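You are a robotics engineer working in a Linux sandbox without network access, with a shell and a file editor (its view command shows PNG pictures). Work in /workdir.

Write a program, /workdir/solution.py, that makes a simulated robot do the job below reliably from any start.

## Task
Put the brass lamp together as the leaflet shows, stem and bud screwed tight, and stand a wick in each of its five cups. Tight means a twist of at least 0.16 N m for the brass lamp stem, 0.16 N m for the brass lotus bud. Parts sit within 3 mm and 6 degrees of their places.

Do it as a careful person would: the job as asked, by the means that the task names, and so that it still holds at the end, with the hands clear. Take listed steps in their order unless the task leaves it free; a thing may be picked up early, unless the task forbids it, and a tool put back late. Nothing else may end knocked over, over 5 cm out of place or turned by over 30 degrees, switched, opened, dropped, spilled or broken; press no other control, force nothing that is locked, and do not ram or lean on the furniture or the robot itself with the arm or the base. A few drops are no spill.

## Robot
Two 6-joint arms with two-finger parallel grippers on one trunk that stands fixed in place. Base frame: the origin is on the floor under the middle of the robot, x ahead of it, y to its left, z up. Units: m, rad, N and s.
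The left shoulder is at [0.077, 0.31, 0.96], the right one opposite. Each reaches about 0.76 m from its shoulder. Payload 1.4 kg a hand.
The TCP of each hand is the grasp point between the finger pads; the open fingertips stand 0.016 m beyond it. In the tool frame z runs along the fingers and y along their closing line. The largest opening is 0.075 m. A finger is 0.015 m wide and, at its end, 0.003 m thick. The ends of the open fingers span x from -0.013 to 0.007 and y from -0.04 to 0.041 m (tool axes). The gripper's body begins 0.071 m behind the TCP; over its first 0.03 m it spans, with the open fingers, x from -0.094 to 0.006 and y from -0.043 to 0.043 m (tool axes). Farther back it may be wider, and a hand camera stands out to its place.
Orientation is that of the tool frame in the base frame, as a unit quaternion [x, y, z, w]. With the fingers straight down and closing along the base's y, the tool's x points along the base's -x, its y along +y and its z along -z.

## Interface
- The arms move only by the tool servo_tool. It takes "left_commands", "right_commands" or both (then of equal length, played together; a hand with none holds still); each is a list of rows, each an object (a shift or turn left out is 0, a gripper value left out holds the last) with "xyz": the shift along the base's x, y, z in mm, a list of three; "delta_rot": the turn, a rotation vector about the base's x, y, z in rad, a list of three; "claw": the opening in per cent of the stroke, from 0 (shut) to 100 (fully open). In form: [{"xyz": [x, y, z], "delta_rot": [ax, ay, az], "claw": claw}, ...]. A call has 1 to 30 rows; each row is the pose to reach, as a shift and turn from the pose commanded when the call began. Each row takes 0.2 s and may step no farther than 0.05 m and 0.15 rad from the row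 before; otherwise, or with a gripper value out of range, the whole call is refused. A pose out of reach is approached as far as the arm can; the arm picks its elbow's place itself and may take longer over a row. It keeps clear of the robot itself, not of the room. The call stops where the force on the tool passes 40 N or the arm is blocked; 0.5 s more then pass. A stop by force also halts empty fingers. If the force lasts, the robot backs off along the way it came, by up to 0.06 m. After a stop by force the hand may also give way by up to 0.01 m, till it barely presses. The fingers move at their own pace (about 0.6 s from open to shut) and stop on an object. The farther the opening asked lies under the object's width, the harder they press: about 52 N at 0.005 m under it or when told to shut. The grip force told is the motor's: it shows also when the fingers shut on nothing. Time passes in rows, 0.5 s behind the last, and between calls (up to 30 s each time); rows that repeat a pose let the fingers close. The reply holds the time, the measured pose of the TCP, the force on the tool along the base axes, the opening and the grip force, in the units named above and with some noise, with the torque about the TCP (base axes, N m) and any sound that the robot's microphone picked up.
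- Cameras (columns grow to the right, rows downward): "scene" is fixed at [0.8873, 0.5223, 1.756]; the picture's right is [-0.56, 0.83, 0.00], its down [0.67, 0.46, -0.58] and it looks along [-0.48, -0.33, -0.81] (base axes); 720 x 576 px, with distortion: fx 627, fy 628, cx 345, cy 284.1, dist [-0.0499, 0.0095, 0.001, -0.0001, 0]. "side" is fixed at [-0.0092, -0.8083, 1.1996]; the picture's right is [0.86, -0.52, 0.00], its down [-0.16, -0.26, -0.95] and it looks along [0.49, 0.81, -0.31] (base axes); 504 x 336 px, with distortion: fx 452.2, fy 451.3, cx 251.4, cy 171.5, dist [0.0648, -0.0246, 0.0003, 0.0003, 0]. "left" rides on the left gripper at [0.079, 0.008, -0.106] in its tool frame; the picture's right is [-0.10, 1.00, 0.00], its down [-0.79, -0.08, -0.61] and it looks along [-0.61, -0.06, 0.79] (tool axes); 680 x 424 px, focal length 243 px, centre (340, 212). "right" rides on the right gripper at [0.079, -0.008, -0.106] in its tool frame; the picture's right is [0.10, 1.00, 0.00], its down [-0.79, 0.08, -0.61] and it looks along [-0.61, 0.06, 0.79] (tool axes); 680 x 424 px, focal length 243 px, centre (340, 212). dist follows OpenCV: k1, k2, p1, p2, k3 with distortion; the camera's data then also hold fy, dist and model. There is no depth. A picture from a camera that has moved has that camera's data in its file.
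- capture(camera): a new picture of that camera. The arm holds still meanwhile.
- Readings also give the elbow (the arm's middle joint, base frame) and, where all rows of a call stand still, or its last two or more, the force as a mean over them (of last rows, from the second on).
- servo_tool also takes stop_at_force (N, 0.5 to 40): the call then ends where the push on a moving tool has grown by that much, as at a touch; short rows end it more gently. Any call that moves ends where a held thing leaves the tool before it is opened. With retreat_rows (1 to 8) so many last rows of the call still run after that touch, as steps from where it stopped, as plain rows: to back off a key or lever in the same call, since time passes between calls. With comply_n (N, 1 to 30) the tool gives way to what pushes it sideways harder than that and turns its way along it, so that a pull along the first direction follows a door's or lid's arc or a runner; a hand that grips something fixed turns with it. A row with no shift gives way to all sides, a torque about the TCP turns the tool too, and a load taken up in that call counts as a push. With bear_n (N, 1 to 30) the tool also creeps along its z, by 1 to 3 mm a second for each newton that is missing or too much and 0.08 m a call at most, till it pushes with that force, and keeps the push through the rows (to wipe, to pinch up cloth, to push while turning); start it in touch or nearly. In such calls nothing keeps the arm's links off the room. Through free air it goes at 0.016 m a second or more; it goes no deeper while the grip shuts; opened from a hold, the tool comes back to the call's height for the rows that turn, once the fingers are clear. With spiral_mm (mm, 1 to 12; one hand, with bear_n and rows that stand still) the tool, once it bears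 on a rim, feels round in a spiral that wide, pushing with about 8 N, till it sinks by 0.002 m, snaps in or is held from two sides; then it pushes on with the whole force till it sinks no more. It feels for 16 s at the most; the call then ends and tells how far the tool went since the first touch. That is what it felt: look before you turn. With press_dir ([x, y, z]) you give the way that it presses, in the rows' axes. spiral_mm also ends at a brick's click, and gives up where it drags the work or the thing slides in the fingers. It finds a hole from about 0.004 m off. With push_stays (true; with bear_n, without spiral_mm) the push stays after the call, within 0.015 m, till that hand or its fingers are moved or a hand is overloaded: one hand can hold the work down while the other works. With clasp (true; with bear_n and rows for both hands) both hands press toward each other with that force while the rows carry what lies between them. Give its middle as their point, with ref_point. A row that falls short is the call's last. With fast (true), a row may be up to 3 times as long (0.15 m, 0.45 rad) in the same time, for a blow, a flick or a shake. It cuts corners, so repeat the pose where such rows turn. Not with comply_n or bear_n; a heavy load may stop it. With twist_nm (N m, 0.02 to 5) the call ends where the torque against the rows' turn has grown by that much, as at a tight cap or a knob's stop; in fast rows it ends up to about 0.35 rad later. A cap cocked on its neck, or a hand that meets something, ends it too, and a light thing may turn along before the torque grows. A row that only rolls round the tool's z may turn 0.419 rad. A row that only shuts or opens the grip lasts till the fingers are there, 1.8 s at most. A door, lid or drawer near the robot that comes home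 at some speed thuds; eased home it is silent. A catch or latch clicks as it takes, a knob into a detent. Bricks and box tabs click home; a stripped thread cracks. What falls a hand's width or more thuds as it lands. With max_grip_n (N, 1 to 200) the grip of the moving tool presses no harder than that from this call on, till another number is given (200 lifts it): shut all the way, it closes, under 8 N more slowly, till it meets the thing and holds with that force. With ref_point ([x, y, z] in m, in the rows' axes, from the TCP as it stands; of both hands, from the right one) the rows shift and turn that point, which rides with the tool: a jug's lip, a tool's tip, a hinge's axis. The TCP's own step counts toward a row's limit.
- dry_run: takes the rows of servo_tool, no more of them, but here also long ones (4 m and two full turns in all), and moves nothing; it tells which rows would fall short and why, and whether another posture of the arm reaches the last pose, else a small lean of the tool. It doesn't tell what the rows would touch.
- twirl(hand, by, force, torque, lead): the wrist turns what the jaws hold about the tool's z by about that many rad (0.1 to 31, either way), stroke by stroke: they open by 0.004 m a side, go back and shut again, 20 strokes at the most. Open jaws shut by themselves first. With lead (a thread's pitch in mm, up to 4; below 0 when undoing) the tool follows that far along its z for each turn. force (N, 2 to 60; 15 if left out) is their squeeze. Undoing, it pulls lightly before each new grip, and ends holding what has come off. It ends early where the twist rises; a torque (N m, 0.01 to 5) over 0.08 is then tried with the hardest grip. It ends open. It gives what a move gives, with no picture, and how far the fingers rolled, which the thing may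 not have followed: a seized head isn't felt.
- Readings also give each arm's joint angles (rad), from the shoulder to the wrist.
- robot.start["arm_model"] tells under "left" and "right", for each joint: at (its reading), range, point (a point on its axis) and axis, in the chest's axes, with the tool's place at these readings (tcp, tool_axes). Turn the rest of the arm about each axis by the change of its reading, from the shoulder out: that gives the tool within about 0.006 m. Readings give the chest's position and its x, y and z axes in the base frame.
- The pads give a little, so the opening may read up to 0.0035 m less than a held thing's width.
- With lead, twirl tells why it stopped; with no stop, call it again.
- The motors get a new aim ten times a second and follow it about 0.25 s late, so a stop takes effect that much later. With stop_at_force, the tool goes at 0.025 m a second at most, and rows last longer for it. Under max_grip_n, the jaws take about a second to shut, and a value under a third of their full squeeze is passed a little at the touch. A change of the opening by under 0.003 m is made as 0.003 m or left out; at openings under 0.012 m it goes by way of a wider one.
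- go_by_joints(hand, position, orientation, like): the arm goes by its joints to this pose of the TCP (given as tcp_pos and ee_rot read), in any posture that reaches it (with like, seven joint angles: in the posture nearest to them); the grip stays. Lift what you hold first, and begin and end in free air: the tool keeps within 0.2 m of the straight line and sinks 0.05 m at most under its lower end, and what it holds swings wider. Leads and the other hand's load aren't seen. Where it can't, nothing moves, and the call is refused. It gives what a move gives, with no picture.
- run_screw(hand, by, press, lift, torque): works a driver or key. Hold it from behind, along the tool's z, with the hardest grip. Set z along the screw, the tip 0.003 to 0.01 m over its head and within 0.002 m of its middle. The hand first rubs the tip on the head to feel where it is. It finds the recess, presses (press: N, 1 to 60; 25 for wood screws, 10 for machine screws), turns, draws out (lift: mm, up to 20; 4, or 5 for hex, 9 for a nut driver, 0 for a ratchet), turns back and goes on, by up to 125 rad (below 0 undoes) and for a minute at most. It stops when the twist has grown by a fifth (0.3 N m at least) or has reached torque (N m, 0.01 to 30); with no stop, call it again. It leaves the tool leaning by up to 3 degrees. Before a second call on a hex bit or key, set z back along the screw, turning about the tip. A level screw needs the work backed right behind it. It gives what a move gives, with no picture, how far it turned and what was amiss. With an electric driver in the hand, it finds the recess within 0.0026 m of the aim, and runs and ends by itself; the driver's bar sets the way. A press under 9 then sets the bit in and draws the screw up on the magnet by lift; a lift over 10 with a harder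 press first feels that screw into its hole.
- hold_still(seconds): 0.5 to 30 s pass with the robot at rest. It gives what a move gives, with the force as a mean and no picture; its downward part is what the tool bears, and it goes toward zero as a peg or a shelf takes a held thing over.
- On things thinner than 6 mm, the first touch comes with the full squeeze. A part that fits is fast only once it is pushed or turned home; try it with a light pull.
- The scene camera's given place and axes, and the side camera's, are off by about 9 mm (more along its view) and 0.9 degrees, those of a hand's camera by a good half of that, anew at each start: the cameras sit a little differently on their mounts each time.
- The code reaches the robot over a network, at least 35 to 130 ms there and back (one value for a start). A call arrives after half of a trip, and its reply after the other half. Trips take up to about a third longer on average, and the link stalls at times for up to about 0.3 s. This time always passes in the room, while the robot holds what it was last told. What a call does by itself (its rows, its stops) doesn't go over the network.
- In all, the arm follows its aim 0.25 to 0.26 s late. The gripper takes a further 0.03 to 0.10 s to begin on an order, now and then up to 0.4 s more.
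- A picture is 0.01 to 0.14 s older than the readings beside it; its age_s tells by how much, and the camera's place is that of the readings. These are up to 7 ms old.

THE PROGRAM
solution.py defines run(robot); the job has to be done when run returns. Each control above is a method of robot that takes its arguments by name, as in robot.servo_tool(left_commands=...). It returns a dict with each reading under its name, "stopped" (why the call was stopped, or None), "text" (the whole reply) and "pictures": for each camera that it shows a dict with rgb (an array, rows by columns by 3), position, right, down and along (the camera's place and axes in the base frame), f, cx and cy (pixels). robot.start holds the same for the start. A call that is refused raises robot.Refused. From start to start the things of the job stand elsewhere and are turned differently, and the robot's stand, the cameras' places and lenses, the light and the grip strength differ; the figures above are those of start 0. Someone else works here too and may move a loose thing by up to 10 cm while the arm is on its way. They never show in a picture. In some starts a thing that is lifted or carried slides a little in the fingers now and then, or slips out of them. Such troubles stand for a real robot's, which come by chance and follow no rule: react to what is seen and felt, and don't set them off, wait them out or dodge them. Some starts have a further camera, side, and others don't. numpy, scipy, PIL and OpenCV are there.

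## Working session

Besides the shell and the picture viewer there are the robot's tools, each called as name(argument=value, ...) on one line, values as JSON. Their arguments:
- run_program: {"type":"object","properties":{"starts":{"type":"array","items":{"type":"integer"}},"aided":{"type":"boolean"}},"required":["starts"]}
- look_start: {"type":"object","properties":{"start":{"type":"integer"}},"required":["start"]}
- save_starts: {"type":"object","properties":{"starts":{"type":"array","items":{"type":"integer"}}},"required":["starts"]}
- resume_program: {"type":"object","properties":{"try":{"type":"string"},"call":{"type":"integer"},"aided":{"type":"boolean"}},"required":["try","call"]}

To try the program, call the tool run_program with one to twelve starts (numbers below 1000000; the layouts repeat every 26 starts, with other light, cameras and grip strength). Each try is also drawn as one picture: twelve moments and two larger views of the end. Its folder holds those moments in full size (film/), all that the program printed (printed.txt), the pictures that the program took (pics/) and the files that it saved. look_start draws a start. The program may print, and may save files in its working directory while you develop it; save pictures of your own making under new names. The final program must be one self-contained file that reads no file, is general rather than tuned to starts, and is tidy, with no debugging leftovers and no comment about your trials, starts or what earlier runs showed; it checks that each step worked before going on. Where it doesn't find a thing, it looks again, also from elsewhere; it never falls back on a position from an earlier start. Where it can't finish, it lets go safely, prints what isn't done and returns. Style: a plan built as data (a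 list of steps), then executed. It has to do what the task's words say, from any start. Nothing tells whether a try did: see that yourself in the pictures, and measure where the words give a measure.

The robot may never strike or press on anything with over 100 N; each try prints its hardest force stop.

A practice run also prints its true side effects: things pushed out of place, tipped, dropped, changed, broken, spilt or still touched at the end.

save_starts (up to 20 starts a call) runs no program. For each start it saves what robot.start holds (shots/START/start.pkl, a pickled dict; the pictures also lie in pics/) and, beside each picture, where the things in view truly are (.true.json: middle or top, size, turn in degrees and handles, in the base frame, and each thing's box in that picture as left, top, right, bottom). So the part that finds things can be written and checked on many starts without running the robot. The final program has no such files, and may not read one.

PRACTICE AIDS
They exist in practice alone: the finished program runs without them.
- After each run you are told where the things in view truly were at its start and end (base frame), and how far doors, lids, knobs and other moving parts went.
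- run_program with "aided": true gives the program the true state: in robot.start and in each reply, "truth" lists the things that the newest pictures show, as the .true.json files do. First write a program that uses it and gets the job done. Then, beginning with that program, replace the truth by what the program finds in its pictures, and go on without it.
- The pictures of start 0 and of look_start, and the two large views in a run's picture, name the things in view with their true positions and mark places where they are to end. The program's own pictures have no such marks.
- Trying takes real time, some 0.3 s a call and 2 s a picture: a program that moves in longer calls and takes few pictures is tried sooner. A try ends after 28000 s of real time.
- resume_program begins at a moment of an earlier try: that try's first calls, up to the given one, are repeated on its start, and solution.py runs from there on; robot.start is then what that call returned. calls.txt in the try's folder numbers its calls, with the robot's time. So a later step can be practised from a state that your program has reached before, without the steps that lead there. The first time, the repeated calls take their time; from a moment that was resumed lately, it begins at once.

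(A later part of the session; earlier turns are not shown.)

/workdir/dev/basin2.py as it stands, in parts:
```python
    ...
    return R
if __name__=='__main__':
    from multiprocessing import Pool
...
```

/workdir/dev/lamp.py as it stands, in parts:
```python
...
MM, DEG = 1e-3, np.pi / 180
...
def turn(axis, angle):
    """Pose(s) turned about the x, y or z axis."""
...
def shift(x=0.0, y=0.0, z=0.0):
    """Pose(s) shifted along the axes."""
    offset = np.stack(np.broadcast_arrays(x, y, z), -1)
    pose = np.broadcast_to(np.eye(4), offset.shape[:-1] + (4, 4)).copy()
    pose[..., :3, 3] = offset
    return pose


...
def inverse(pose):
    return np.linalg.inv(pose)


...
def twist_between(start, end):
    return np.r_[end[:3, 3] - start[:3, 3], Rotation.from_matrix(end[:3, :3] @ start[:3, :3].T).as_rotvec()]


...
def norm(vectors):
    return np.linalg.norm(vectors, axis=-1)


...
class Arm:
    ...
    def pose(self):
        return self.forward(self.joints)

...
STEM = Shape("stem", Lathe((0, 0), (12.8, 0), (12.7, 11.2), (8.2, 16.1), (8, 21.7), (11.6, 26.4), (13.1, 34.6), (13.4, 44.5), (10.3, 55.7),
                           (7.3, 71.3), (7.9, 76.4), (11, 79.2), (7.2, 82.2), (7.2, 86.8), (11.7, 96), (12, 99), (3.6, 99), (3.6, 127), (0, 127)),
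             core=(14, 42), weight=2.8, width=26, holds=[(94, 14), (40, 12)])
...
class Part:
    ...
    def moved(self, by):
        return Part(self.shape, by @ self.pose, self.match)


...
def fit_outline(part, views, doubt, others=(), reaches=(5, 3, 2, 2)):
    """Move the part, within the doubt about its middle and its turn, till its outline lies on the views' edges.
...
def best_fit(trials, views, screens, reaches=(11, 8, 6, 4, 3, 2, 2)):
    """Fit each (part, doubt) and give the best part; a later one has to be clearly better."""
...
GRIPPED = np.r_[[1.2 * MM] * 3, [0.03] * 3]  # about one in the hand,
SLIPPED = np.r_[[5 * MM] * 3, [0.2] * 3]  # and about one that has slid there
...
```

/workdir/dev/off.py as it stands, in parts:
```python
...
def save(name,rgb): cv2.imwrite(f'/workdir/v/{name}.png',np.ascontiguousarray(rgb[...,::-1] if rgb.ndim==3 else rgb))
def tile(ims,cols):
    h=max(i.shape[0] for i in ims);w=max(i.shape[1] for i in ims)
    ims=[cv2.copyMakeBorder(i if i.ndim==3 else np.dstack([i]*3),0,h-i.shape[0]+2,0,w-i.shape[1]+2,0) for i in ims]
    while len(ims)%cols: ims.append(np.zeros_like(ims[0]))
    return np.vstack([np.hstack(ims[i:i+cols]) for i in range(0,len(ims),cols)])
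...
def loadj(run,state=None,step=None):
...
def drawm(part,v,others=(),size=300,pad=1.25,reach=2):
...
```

```bash
cd /workdir/dev && export OMP_NUM_THREADS=1 OPENBLAS_NUM_THREADS=1; for k in dish stem ring bud wick; do echo $k $(grep -h "held $k" ../runs/023_start*/out.txt | sed 's/.*match \([0-9.]*\).*/\1/' | sort -n | awk '{a[NR]=$1} END{for(i=0;i<=10;i++) printf "%s ", a[int(i*(NR-1)/10)+1]; print "n="NR}'); done; python - <<'EOF'
from off import *
ims=[]
for run,ids in(('023_start5',(29,30)),('023_start20',(32,35)),('023_start9',None),('023_start2',None)):
    L,job,V=loadj(run,step=1)
    if ids is None: ids=[[v.id for v in V if v.held and v.held.shape is STEM][-1]]
    for i in ids:
        v=V[i];p=v.held.moved(v.tool);fit_outline(p,[v],GRIPPED,[],(6,4,3,2));ims.append(drawm(p,v,size=330,pad=1.1))
save('a',tile(ims,3))
EOF
```

```text
dish 0.60 0.82 0.85 0.87 0.89 0.89 0.90 0.91 0.92 0.93 0.95 n=22
stem 0.50 0.56 0.58 0.75 0.80 0.86 0.89 0.90 0.91 0.92 0.96 n=28
ring 0.76 0.81 0.84 0.85 0.85 0.88 0.88 0.91 0.91 0.92 0.93 n=19
bud 0.14 0.47 0.66 0.72 0.77 0.80 0.87 0.89 0.91 0.93 0.94 n=66
wick 0.61 0.79 0.83 0.85 0.86 0.87 0.88 0.89 0.90 0.92 0.94 n=85
```

View /workdir/v/a.png

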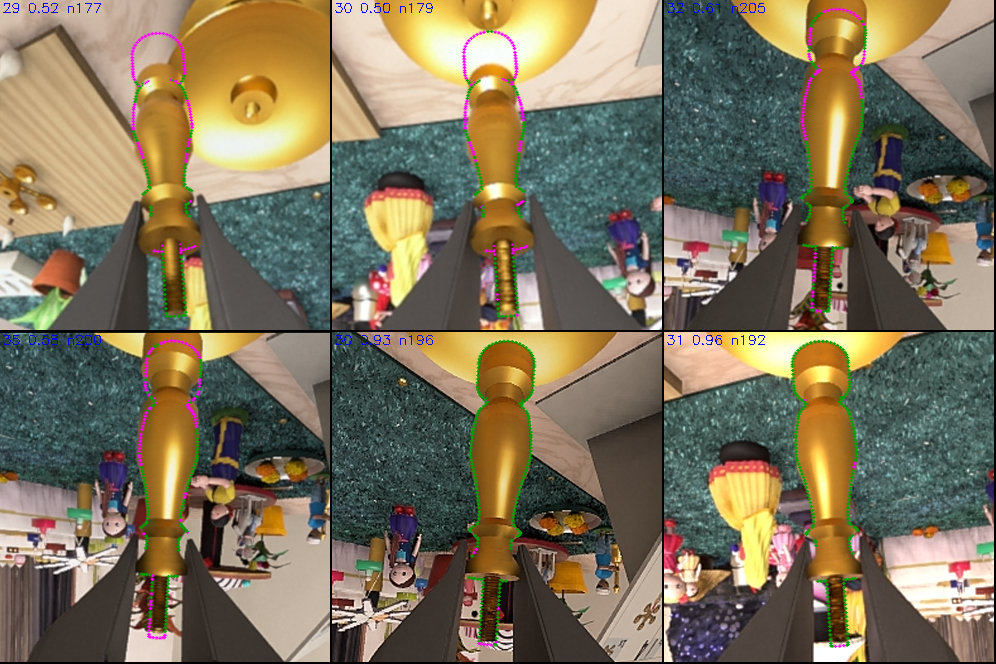

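```bash
cd /workdir/dev && export OMP_NUM_THREADS=1 OPENBLAS_NUM_THREADS=1; cat > held.py <<'EOF'
from off import *
def new(v):
    views=[v];tool=v.tool
    found=best_fit([(v.held.moved(tool),GRIPPED)],views,[],(6,4,3,2));m0=found.match
    if found.match<.8:
        swung=[v.held.moved(tool@turn('y',a*DEG)) for a in(0,7,-7,14,-14,22,-22,32,-32)]
        found=best_fit([(found,GRIPPED)]+[(p,SLIPPED) for p in swung],views,[])
    return m0,found
def one(s):
    L,job,V=loadj('%s_start%d'%(sys.argv[1],s),step=1);o=[];ims=[]
    for v in V:
        if v.held:
            m0,f=new(v)
            if m0<.8:
                t=twist_between(v.held.pose@shift(*f.shape.middle),inverse(v.tool)@f.pose@shift(*f.shape.middle));o.append('%s%d %.2f>%.2f %.0fmm %.0f°'%(f.shape.name[0],v.id,m0,f.match,norm(t[:3])*1e3,np.arccos(min(1,v.held.pose[:3,2]@(inverse(v.tool)@f.pose)[:3,2]))/DEG))
                if f.match<.72: im=drawm(f,v,size=200,pad=1.5);cv2.putText(im,'s%d'%s,(2,196),0,.5,(255,0,0));ims.append(im)
    return s,o,ims
if __name__=='__main__':
    from multiprocessing import Pool
    I=[]
    for s,o,ims in Pool(2).imap(one,[int(r.split('start')[1]) for r in sorted(glob.glob('/workdir/runs/%s_*'%sys.argv[1]))]): print(s,'; '.join(o));I+=ims
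    save('a',tile(I[:24],6))
EOF
python held.py 023
```

```text
1 s29 0.62>0.71 1mm 1°; r65 0.77>0.87 1mm 0°; r66 0.71>0.85 1mm 0°; w150 0.77>0.80 7mm 2°
12 d20 0.72>0.76 2mm 0°; d21 0.61>0.80 2mm 0°; s30 0.80>0.79 1mm 2°; b92 0.50>0.65 13mm 21°; b93 0.78>0.81 1mm 3°; b94 0.58>0.68 4mm 17°; b95 0.78>0.68 0mm 2°; b96 0.75>0.74 1mm 10°; b97 0.72>0.74 1mm 3°; b98 0.60>0.73 3mm 30°; b99 0.78>0.83 2mm 15°; b101 0.59>0.70 1mm 16°; b102 0.73>0.74 0mm 3°; b103 0.79>0.85 2mm 15°; b104 0.65>0.75 2mm 6°; b105 0.76>0.76 1mm 2°; b106 0.78>0.78 1mm 4°; b107 0.77>0.81 1mm 12°; b108 0.73>0.76 1mm 6°; b109 0.70>0.76 2mm 16°; b110 0.69>0.81 1mm 7°; b111 0.70>0.82 2mm 10°; w204 0.69>0.73 1mm 4°; w215 0.68>0.76 5mm 4°; w223 0.79>0.82 3mm 7°; w241 0.76>0.77 1mm 3°; w242 0.61>0.60 0mm 1°
14 d20 0.78>0.78 2mm 0°; s29 0.74>0.80 5mm 3°; b77 0.77>0.79 2mm 1°; b78 0.74>0.72 1mm 3°; w145 0.79>0.88 16mm 15°; w149 0.78>0.78 0mm 0°; w150 0.62>0.75 4mm 9°; w181 0.75>0.82 6mm 12°
2 d21 0.58>0.88 6mm 2°; s30 0.75>0.75 3mm 3°; b74 0.43>0.46 8mm 13°; b75 0.35>0.50 24mm 33°; b76 0.40>0.52 3mm 13°; b77 0.19>0.60 37mm 3°; b78 0.23>0.58 34mm 2°; b79 0.32>0.48 28mm 5°; b80 0.14>0.58 35mm 4°; w125 0.76>0.77 0mm 2°; w134 0.80>0.84 1mm 1°; w149 0.77>0.74 2mm 5°
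20 d23 0.78>0.79 3mm 1°; s31 0.63>0.93 3mm 10°; s32 0.61>0.87 5mm 8°; s33 0.58>0.84 5mm 7°; s34 0.58>0.84 5mm 8°; s35 0.56>0.89 3mm 8°; s36 0.56>0.87 2mm 10°; b126 0.78>0.79 1mm 1°; b127 0.37>0.64 10mm 6°; b128 0.78>0.78 2mm 2°; w220 0.76>0.82 3mm 3°; w221 0.75>0.75 1mm 2°; w230 0.69>0.79 24mm 32°; w247 0.77>0.87 5mm 34°; w258 0.77>0.84 1mm 4°
3 
4 s28 0.64>0.72 7mm 8°; s29 0.62>0.69 7mm 7°
5 d20 0.78>0.80 1mm 0°; s28 0.50>0.91 7mm 10°; s29 0.51>0.88 6mm 11°; s30 0.50>0.92 4mm 13°
8 s29 0.79>0.79 2mm 1°; b77 0.73>0.72 0mm 1°; b93 0.79>0.86 1mm 11°; w147 0.72>0.72 5mm 9°; w154 0.76>0.85 5mm 6°; w170 0.77>0.76 0mm 1°; w171 0.80>0.80 0mm 1°
9 b74 0.75>0.78 2mm 6°; b75 0.52>0.63 3mm 3°; b76 0.68>0.64 2mm 2°; b77 0.58>0.57 2mm 2°; b78 0.60>0.67 0mm 10°; b79 0.50>0.62 7mm 18°; w149 0.63>0.76 6mm 8°; w153 0.67>0.68 0mm 1°; w154 0.76>0.81 3mm 6°; w155 0.71>0.68 1mm 1°; w161 0.78>0.86 4mm 12°; w163 0.79>0.78 2mm 1°; w178 0.77>0.74 2mm 6°
```

View /workdir/v/a.png

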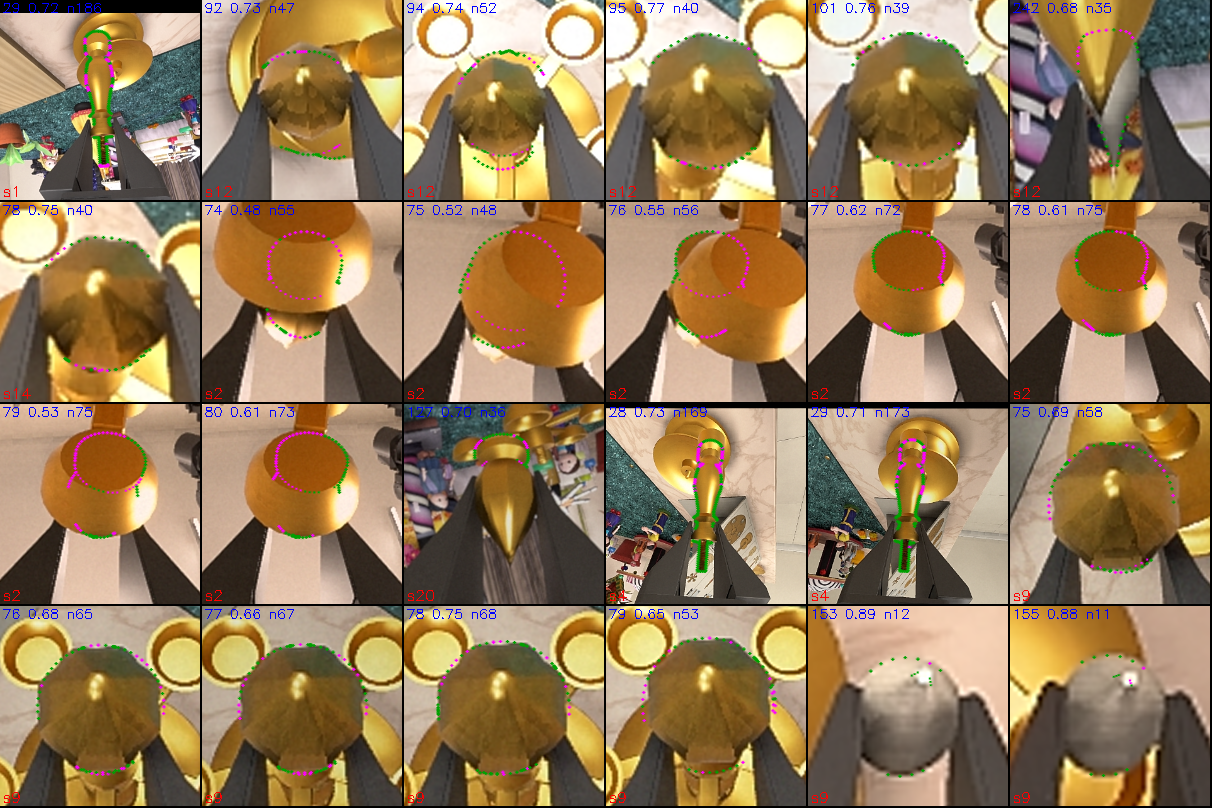

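```bash
cd /workdir; wc -l dev/src/*.py; cat dev/src/00_head.py dev/src/10_arm.py dev/src/20_view.py
```

```text
  101 dev/src/00_head.py
  217 dev/src/10_arm.py
  142 dev/src/20_view.py
  162 dev/src/30_calibration.py
  201 dev/src/40_shapes.py
  224 dev/src/50_scene.py
  170 dev/src/60_planning.py
   81 dev/src/65_paths.py
  490 dev/src/70_job.py
 1788 total
"""Assemble the five-wick brass lamp: foot, dish, stem, ring, bud and five wicks.

The arms' readings are some millimetres and degrees off, so each hand first calibrates
itself against the counter with its own camera.  Parts are then found by fitting their
outlines in pictures, looked at again before each grip and in the hand before each
placing, and every step is checked.  Poses are 4x4 matrices in the base frame; units are
m, rad and N.
"""
from contextlib import suppress
from copy import copy
from dataclasses import dataclass
from functools import cache, cached_property
from itertools import combinations

import cv2
import numpy as np
from scipy import linalg, ndimage
from scipy.sparse.csgraph import shortest_path
from scipy.spatial.transform import Rotation

MM, DEG = 1e-3, np.pi / 180
UP = np.array([0.0, 0.0, 1.0])
TABLE, MAT, BOARD = 0.750, 0.756, 0.764  # heights of the counter, the mat and the parts board


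class Trouble(Exception):
    """Something did not work out; the step may be tried afresh."""


def note(*words):
    """Hook for tracing."""


# ---------------------------------------------------------------- geometry

def turn(axis, angle):
    """Pose(s) turned about the x, y or z axis."""
    angle = np.asarray(angle, float)
    i, j = {"x": (1, 2), "y": (2, 0), "z": (0, 1)}[axis]
    pose = np.broadcast_to(np.eye(4), angle.shape + (4, 4)).copy()
    pose[..., i, i] = pose[..., j, j] = np.cos(angle)
    pose[..., j, i], pose[..., i, j] = np.sin(angle), -np.sin(angle)
    return pose


def shift(x=0.0, y=0.0, z=0.0):
    """Pose(s) shifted along the axes."""
    offset = np.stack(np.broadcast_arrays(x, y, z), -1)
    pose = np.broadcast_to(np.eye(4), offset.shape[:-1] + (4, 4)).copy()
    pose[..., :3, 3] = offset
    return pose


def make_pose(position, rotation):
    pose = shift(*np.transpose(position))
    pose[..., :3, :3] = rotation
    return pose


def inverse(pose):
    return np.linalg.inv(pose)


def transform(pose, points):
    return points @ np.swapaxes(pose[..., :3, :3], -1, -2) + (pose[..., None, :3, 3] if pose.ndim > 2 else pose[:3, 3])


def nudged(pose, twist):
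    """The pose shifted by twist[:3] and turned about its own origin by twist[3:]; several twists give several poses."""
    return make_pose(pose[:3, 3] + twist[..., :3], Rotation.from_rotvec(twist[..., 3:]).as_matrix() @ pose[:3, :3])


def twist_between(start, end):
    return np.r_[end[:3, 3] - start[:3, 3], Rotation.from_matrix(end[:3, :3] @ start[:3, :3].T).as_rotvec()]


def straight(start, end, step=25 * MM, turn_step=0.1):
    """Poses along the straight line from start (left out) to end."""
    twist = twist_between(start, end)
    count = int(max(norm(twist[:3]) / step, norm(twist[3:]) / turn_step)) + 1
    return nudged(start, np.linspace(0, twist, count + 1)[1:])


def norm(vectors):
    return np.linalg.norm(vectors, axis=-1)


def unit(vectors):
    return vectors / np.maximum(norm(vectors), 1e-12)[..., None]


def grid(low, high, step):
    return np.stack(np.meshgrid(*(np.arange(a, b + 1e-6, step) for a, b in zip(low, high)), indexing="ij"), -1)


FINGERS_DOWN = turn("y", np.pi)


def tool_pose(x, y, z, yaw=0.0, pitch=0.0, roll=0.0):
    """Fingers down, leaning by pitch toward the heading yaw, rolled about their own line."""
    return shift(x, y, z) @ turn("z", yaw) @ turn("y", -np.asarray(pitch)) @ FINGERS_DOWN @ turn("z", roll)


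# ---------------------------------------------------------------- arms

SHOULDER, UPPER_ARM, FOREARM, WRIST = 0.02, 0.264, (0.245, 0.06), 0.074
TCP_OFFSET = np.array([0.044, 0.0, 0.1663])
ELBOW_BEND = np.arctan2(*FOREARM)
JOINT_ZERO = np.array([0, 0, 1, 1, 1, 0]) * np.pi / 2
JOINT_AXES = [2, 1, 1, 1, 0, 2]
LINK_MASSES = np.array([0.0, 1.2, 1.0, 0.45, 0.4, 0.7])
SAG = np.array([0.0, 0.04, 0.04, 0.33, 0.5, 0.0]) * DEG  # give of each joint per N m
PLAY = np.array([0.15, 0.02, 0.03, 0.03, 0.04, 0.03]) * DEG  # half the backlash
FRICTION = np.array([(4.9, 3.3, 3.5, 4.8, 5.8, 6.5), (0, 1.05, 1.0, 4.0, 9.0, 0)]) * 1e-3  # lag behind the aim, and more per N m
DROOP = np.array([0.0, 1.8, 2.7, -0.9, 0.0, 0.0]) * 1e-3  # where a joint would rest beside its aim without friction
STIFFNESS = np.array([80.0, 80.0, 80.0, 10.0, 10.0, 10.0])  # N m / rad
STAND_LEAN = turn("y", -0.65 * DEG)  # the readings leave it out
MAX_OPENING = 0.075


class Arm:
    """One arm: its kinematics, its calibration, and moves given in true poses."""

    def __init__(self, robot, name):
        self.robot, self.name = robot, name
        self.side = 1 if name == "left" else -1
        self.base = np.array([0.06, 0.3 * self.side, 0.96])
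        self.stand = shift(*self.base) @ STAND_LEAN
        self.signs = np.array([-self.side, 1, 1, 1, self.side, -self.side])
        model = robot.start["arm_model"][name]
        limits = (np.delete(model["range"], 2, 0) - JOINT_ZERO[:, None]) * self.signs[:, None]
        self.low, self.high = limits.min(1), limits.max(1)
        self.low[2] = 0.15 - ELBOW_BEND
        self.offset, self.play, self.motors = np.zeros(6), np.zeros(6), None
        self.burden, self.burden_point = np.zeros(6), np.zeros(3)  # the wrench on the hand, and where in the tool frame
        self.held = None  # the part in the hand, with its pose in the tool frame
        self.take_reading(robot.start)
        self.aim, self.moves_since_stop = self.motors.copy(), 50
        camera = self.picture = robot.start["pictures"][name]
        axes = Rotation.from_matrix(np.array([camera["right"], camera["down"], camera["along"]]).T)
        self.mount = inverse(self.as_read(self.motors)) @ make_pose(camera["position"], axes.as_matrix())

    def frames(self, joints):
        """The frames of the six links and of the tool."""
        a = np.moveaxis(joints, -1, 0)
        links = [self.stand @ turn("z", a[0]), shift(SHOULDER) @ turn("y", a[1]),
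                 shift(z=UPPER_ARM) @ turn("y", a[2]), shift(FOREARM[0], 0, FOREARM[1]) @ turn("y", a[3]),
                 shift(z=-WRIST) @ turn("x", a[4]), FINGERS_DOWN @ turn("z", a[5]), shift(*TCP_OFFSET)]
        for i in range(1, 7):
            links[i] = links[i - 1] @ links[i]
        return links

    def forward(self, joints):
        return self.frames(joints)[-1]

    def as_read(self, motors):
        return shift(*self.base) @ inverse(self.stand) @ self.forward(motors)

    def backward(self, poses):
        """Joint angles for tool poses, and how far they stay inside their limits (below 0: out of reach)."""
        poses = inverse(self.stand) @ poses
        wrist = poses[..., :3, 3] - poses[..., :3, :3] @ TCP_OFFSET
        heading = np.arctan2(wrist[..., 1], wrist[..., 0])
        rest = turn("z", -heading) @ poses
        pitch = np.arctan2(-rest[..., 0, 2], -rest[..., 2, 2])
        out = norm(wrist[..., :2]) - SHOULDER + WRIST * np.sin(pitch)
        rise = wrist[..., 2] + WRIST * np.cos(pitch)
        forearm = np.hypot(*FOREARM)
        cosine = (out ** 2 + rise ** 2 - UPPER_ARM ** 2 - forearm ** 2) / (2 * UPPER_ARM * forearm)
        bend = np.arccos(np.clip(cosine, -1, 1))
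        shoulder = np.arctan2(out, rise) - np.arctan2(forearm * np.sin(bend), UPPER_ARM + forearm * np.cos(bend))
        elbow = bend - ELBOW_BEND
        joints = np.stack([heading, shoulder, elbow, pitch - shoulder - elbow,
                           np.arcsin(np.clip(rest[..., 1, 2], -1, 1)),
                           np.arctan2(rest[..., 1, 0], rest[..., 1, 1])], -1)
        slack = np.minimum(joints - self.offset - self.low, self.high - joints + self.offset).min(-1)
        return joints, slack

    def jacobian(self, joints, point=None):
        """Shift of a point on the hand (the TCP if none is given) and turn of the hand, per joint."""
        frames = self.frames(joints)
        point = frames[-1][:3, 3] if point is None else point
        axes = np.array([frame[:3, k] for frame, k in zip(frames, JOINT_AXES)])
        pivots = np.array([frame[:3, 3] for frame in frames[:6]])
        return np.vstack([np.cross(axes, point - pivots).T, axes.T])

    def torques(self, joints):
        """What each joint bears of the links' weight and of the burden."""
        frames = self.frames(joints)
        pivots = np.array([frame[:3, 3] for frame in frames[:6]])
        centres = [pivots[0], pivots[1:3].mean(0), pivots[2:4].mean(0), pivots[4], pivots[4] + 0.035 * frames[5][:3, 2],
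                   transform(frames[6], np.array([-0.04, 0, -0.09]))]
        weights = -9.8 * LINK_MASSES[:, None] * UP
        return self.strain(joints) + [np.cross(centres[j:] - pivots[j], weights[j:]).sum(0) @ frames[j][:3, JOINT_AXES[j]] for j in range(6)]

    def give(self, joints):
        """How far beside its aim each motor would come to rest, and by how much friction makes it stop short of that."""
        return self.strain(joints) / STIFFNESS + DROOP, FRICTION[0] + FRICTION[1] * abs(self.torques(joints))

    def strain(self, joints):
        """The torques that the burden puts on the joints."""
        return self.burden @ self.jacobian(joints, transform(self.forward(joints), self.burden_point))

    def take_reading(self, reply):
        motors = (np.delete(reply[self.name + "_joint angles"], 2) - JOINT_ZERO) * self.signs
        slope = self.jacobian(motors)[:3]
        miss = reply[self.name + "_tcp_pos"] - self.as_read(motors)[:3, 3]
        motors += slope.T @ np.linalg.solve(slope @ slope.T + 0.01 * np.eye(3), miss)
        if self.motors is not None:
            self.pass_through(motors)
        self.motors = motors
        self.width = reply[self.name + "_grip_width"]
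        self.force = np.array(reply[self.name + "_ft_force"])
        self.moment = np.array(reply[self.name + "_moment"])

    def pass_through(self, motors):
        """Follow the backlash while the motors go to these angles."""
        self.play = np.clip(self.play - (motors - self.motors), -PLAY, PLAY)
        self.motors = motors

    @property
    def joints(self):
        return self.motors + self.offset + SAG * self.torques(self.motors) + self.play

    @property
    def pose(self):
        return self.forward(self.joints)

    def send(self, aims, opening=None, **options):
        """Play joint aims as servo rows, in as many calls as it takes."""
        aims, claw = list(aims), {} if opening is None else {"claw": float(np.clip(100 * opening / MAX_OPENING, 0, 100))}
        while aims:
            start, batch, twists = self.as_read(self.aim), [self.aim], [np.zeros(6)]
            while aims and len(batch) <= 30 and norm(twists[-1][3:]) < 2:
                twist = twist_between(start, self.as_read(aims[0]))
                if (norm((twist - twists[-1]).reshape(2, 3)) > (0.048, 0.145)).any():
                    aims.insert(0, (batch[-1] + aims[0]) / 2)
                else:
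                    batch.append(aims.pop(0))
                    twists.append(twist)
            rows = [{"xyz": (twist[:3] / MM).tolist(), "delta_rot": twist[3:].tolist(), **claw} for twist in twists[1:]]
            try:
                reply = self.robot.servo_tool(**{self.name + "_commands": rows}, **options)
            except self.robot.Refused as refusal:
                raise Trouble(f"a move was refused: {refusal}") from refusal
            stop = reply["stopped"] or next((text for key, text in reply.items() if "out of reach" in key), None)
            for aim in [] if stop else batch[1:-1]:
                beside, lag = self.give(aim)
                self.pass_through(np.clip(self.motors, aim + beside - lag, aim + beside + lag))
            self.aim = batch[-1]
            self.take_reading(reply)
            if stop:
                self.aim, self.moves_since_stop = self.motors.copy(), 0
                raise Trouble(f"the arm was stopped: {stop}")

    def trim(self, way):
        """A stop leaves the commanded pose a little unsure; learn it from where a free move has ended."""
        self.moves_since_stop += 1
        beside, lag = self.give(self.motors)
        surplus = self.motors - self.aim - beside + np.sign(way) * lag
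        self.aim = self.aim + (abs(way) > 0.05) * np.clip(surplus, -0.02, 0.02) / self.moves_since_stop

    def aims_for(self, path):
        """Motor aims that take the links through these true joint angles in spite of friction and play."""
        aims, before = [], self.joints
        for joints in path:
            way, motors = np.clip((joints - before) / 0.7e-3, -1, 1), joints - self.offset
            beside, lag = self.give(motors)
            aims.append(motors - SAG * self.torques(motors) - beside + way * (lag + PLAY) - (1 - abs(way)) * self.play)
            before = joints
        return aims

    def run(self, path, opening=None):
        """Move through these true joint angles."""
        aims = self.aims_for(path)
        self.send(aims + aims[-1:], opening)

    def follow(self, poses):
        path, slack = self.backward(np.asarray(poses))
        if slack.min() < -0.02:
            raise Trouble("a pose is out of reach")
        self.run(path)

    def withdraw(self, goal):
        """Go straight toward the goal, as far as the joints allow."""
        path, slack = self.backward(straight(self.pose, goal, 7 * MM))
        within = np.minimum.accumulate(slack) > min(slack[0], 0.02) - 0.01
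        self.run(path[within])

    def approach(self, goal, back):
        """Come straight onto the goal from this far back, again if need be; gives the pose that had to be asked for."""
        asked, way = goal, unit(back)
        for _ in range(3):
            start = shift(*back) @ asked
            self.follow([*straight(self.pose, start, 10 * MM), *straight(start, asked, 4 * MM)])
            miss = twist_between(self.pose, goal)
            note("approach", (miss * 1e3).round(1))
            if norm(miss[:3]) > 9 * MM:
                raise Trouble("the hand is blocked")
            miss[:3] -= way * (way @ miss[:3]) / 2  # along the way, friction makes the stop partly a matter of chance
            asked, back = nudged(asked, miss), way * 24 * MM
            if norm(miss[:3]) < 0.9 * MM:
                break
        return asked

    def grip(self, opening, force=200):
        self.send([self.aim], opening, max_grip_n=force)

    def bear(self, weight, opening=None):
        """Brace the arm, where it is, for this downward force on the hand; then open the hand, if asked."""
        self.burden = np.r_[-weight * UP, 0, 0, 0]
        self.send([self.motors - self.give(self.motors)[0]])
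        if opening:
            self.grip(opening)

    def look(self):
        self.picture = self.robot.capture(camera=self.name)["pictures"][self.name]
        return View(self, self.picture)


# ---------------------------------------------------------------- pictures

# The right gripper in its tool frame, in mm; the left one mirrors it.  On a finger, y counts
# outward from the pad.
FINGER_TIP = [(7, 0, 16), (7, 2.5, 16), (-7, 0, 16), (-7, 2.5, 16), (-14, 0, 10), (7, 7.8, -13), (7, 0, -13), (-29, 0, -13)]
FINGER_ROOT = [(7, 7.8, -13), (7, 0, -13), (-29, 0, -13), (7, 24.5, -54), (7, 25, -72), (7, 0, -72), (-62, 0, -66),
               (-62, 25, -72)]
CARRIAGE = [(x, y, z) for x in (7, -30) for y in (25, -43) for z in (-64, -74)]
HOUSING = [(x, y, z) for x in (6, -94) for y in (43, -43) for z in (-71, -135)]
FINGER_EDGES = [((-17.0, 0.95, 6), (-37.4, 0.95, -26), (-1, 0, 1)),  # from, to, outward
                ((6.65, 4.25, 6), (6.75, 8.1, -15), (0, 1, 0)),
                ((6.9, 11.8, -23), (7.05, 21.75, -47), (0, 1, 0))]
CARRIAGE_EDGE = ((6.75, -24, -64.25), (6.75, -36, -64.25), (0, 0, 1))
SPOT = 4.0  # pixels: the radius of the round spots that are sought at each level of shrinking


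def on_finger(points, finger, opening):
    """Tool-frame places of points that ride on the finger at +y (1) or -y (-1)."""
    return (np.asarray(points, float) * MM + (0, opening / 2, 0)) * (1, finger, 1)


def smooth(image, sigma):
    return cv2.GaussianBlur(image.astype(np.float32), (0, 0), sigma)


def sample(image, pixels):
    """The image's values between its pixels."""
    flat = np.asarray(pixels, np.float32).reshape(-1, 2)
    grid = np.pad(flat, ((0, -len(flat) % 512 + 512), (0, 0))).reshape(-1, 512, 2)
    values = cv2.remap(image, grid, None, cv2.INTER_LINEAR, borderMode=cv2.BORDER_REPLICATE)
    return values.reshape((-1,) + image.shape[2:])[:len(flat)].reshape(np.shape(pixels)[:-1] + image.shape[2:])


def paint_hull(mask, pixels, value=1):
    corners = cv2.convexHull(np.int32(np.clip(pixels, -2000, 2000).reshape(-1, 2) * 8))
    cv2.fillConvexPoly(mask, corners, value, cv2.LINE_8, 3)


def peaks(curves):
    """Place (in samples) and height of each curve's highest point."""
    rows, top = np.arange(len(curves)), curves[:, 1:-1].argmax(1) + 1
    left, middle, right = (curves[rows, top + k] for k in (-1, 0, 1))
    return top + np.clip(0.5 * (left - right) / np.minimum(left - 2 * middle + right, -1e-9), -1, 1), middle


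class View:
    """A hand camera's picture together with the state of the arm that took it."""

    def __init__(self, arm, picture):
        self.arm, self.rgb, self.width = arm, np.asarray(picture["rgb"]), arm.width
        self.lens = np.array([[picture["f"], 0, picture["cx"] - 0.5], [0, picture["f"], picture["cy"] - 0.5], [0, 0, 1]])
        self.reading = arm.joints - arm.offset
        self.tweak, self.spots, self.held = np.zeros(6), {}, arm.held
        self.update()

    def as_from(self, joints):
        """The same picture, as if the arm had stood at these angles."""
        view = copy(self)
        view.reading = joints - self.arm.offset
        view.update()
        return view

    def update(self):
        """Take over the arm's present calibration."""
        self.joints = self.reading + self.arm.offset + self.tweak
        self.tool = self.arm.forward(self.joints)
        self.camera = self.tool @ self.arm.mount
        self.eye, self.matrix = self.camera[:3, 3], self.lens @ inverse(self.camera)[:3]
        self.load = [self.held.moved(self.tool)] if self.held else []

    def leeway(self, other):
        """How unsure this view's place is if the other's is taken as right; those of the calibration agree well."""
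        apart = norm(self.joints - other.joints) if self.arm is other.arm else 1.0
        return 0.3 * MM + (0 if self.tweak.any() else 1.2 * MM * min(apart / 0.6, 1))

    def project(self, points):
        """Pixels of points in the base frame; those behind the camera land outside the picture."""
        local = points @ self.matrix[:, :3].T + self.matrix[:, 3]
        return np.where(local[..., 2:] > 0.005, local[..., :2] / np.maximum(local[..., 2:], 0.005), -999)

    def silhouette(self, *bodies):
        """Mask of convex bodies given in the tool frame."""
        mask = np.zeros(self.rgb.shape[:2], np.uint8)
        for body in bodies:
            paint_hull(mask, self.project(transform(self.tool, body)))
        return mask

    def finger_mask(self, finger):
        return self.silhouette(*(on_finger(body, finger, self.width) for body in (FINGER_TIP, FINGER_ROOT)))

    @cached_property
    def clear(self):
        """1 where the picture shows something else than the gripper."""
        gripper = self.silhouette(on_finger(CARRIAGE, self.arm.side, self.width), np.array(HOUSING) * MM)
        mask = 1 - cv2.dilate(gripper | self.finger_mask(1) | self.finger_mask(-1), np.ones((5, 5)))
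        return np.pad(mask[2:-2, 2:-2], 2)

    def shows(self, pixels):
        return sample(self.clear, np.round(pixels)) > 0

    @cached_property
    def colour(self):
        """Log colours with the grey gripper taken as neutral: brightness, redness and yellowness."""
        grey = np.median(self.rgb[-60:, 260:420], (0, 1)) + 6
        red, green, blue = np.moveaxis(np.log((smooth(self.rgb, 0.6) + 6) / grey), 2, 0)
        return np.dstack([(red + green + blue) / 3, red - green, green - blue]).astype(np.float32)

    @cached_property
    def tones(self):
        """The same as plain differences, whose edges lie where the picture's do."""
        grey = np.median(self.rgb[-60:, 260:420], (0, 1))
        red, green, blue = np.moveaxis(smooth(self.rgb, 0.7) / grey, 2, 0)
        return np.dstack([(red + green + blue) / 3, red - green, green - blue]).astype(np.float32)

    @cached_property
    def likeness(self):
        """How much each pixel has the colour of cotton, and of brass."""
        bright, red, yellow = np.moveaxis(self.colour, 2, 0)
        ramp = lambda values, low, high: np.float32(np.clip((values - low) / (high - low), 0, 1))
        return ramp(yellow, 0.38, 0.22) * ramp(red, -0.2, -0.08) * ramp(bright, -0.2, 0.2), ramp(yellow, 0.3, 0.5) * ramp(red, -0.05, 0.05)

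    def on_sphere(self, rays, level):
        """Pixels in the shrunk stereographic picture, where balls look round right to the edge."""
        return (2 * self.lens[0, 0] * rays[:, :2] / (norm(rays) + rays[:, 2])[:, None] + (260, 190)) * 2 ** (-level / 2)

    def roundness(self, level, brass):
        """At each pixel of that picture, how far edges go round it and the colour within is right."""
        if (level, brass) not in self.spots:
            shrink = 2 ** (level / 2)
            flat = (np.dstack(np.meshgrid(np.arange(0, 520, shrink), np.arange(0, 380, shrink))) - (260, 190)) / (2 * self.lens[0, 0])
            pixels = 2 * flat / np.maximum(1 - (flat ** 2).sum(2, keepdims=True), 0.1) * self.lens[0, 0] + self.lens[:2, 2]
            redraw = lambda image: sample(smooth(image, 0.5 * shrink), pixels)
            colour = redraw(self.colour) * np.float32((0.5, 0.5, 1) if brass else (1, 2, 2))
            slopes = cv2.Sobel(colour, -1, 1, 0) / 8 + 1j * cv2.Sobel(colour, -1, 0, 1) / 8
            edges = (slopes ** 2).sum(2) / ((abs(slopes) ** 2).sum(2) + (0.05 if brass else 0.025) ** 2)
            offsets = np.arange(-6, 7) + 1j * np.arange(-6, 7)[:, None] + 1e-9
            ring = np.exp(-(abs(offsets) - SPOT) ** 2) * (offsets / abs(offsets)) ** 2
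            response = sum(cv2.filter2D(np.float32(part(edges)), -1, part(ring)) for part in (np.real, np.imag)) / abs(ring).sum()
            self.spots[level, brass] = np.float32(response * smooth(redraw(self.likeness[brass]), SPOT / 2.5))
        return self.spots[level, brass]
```

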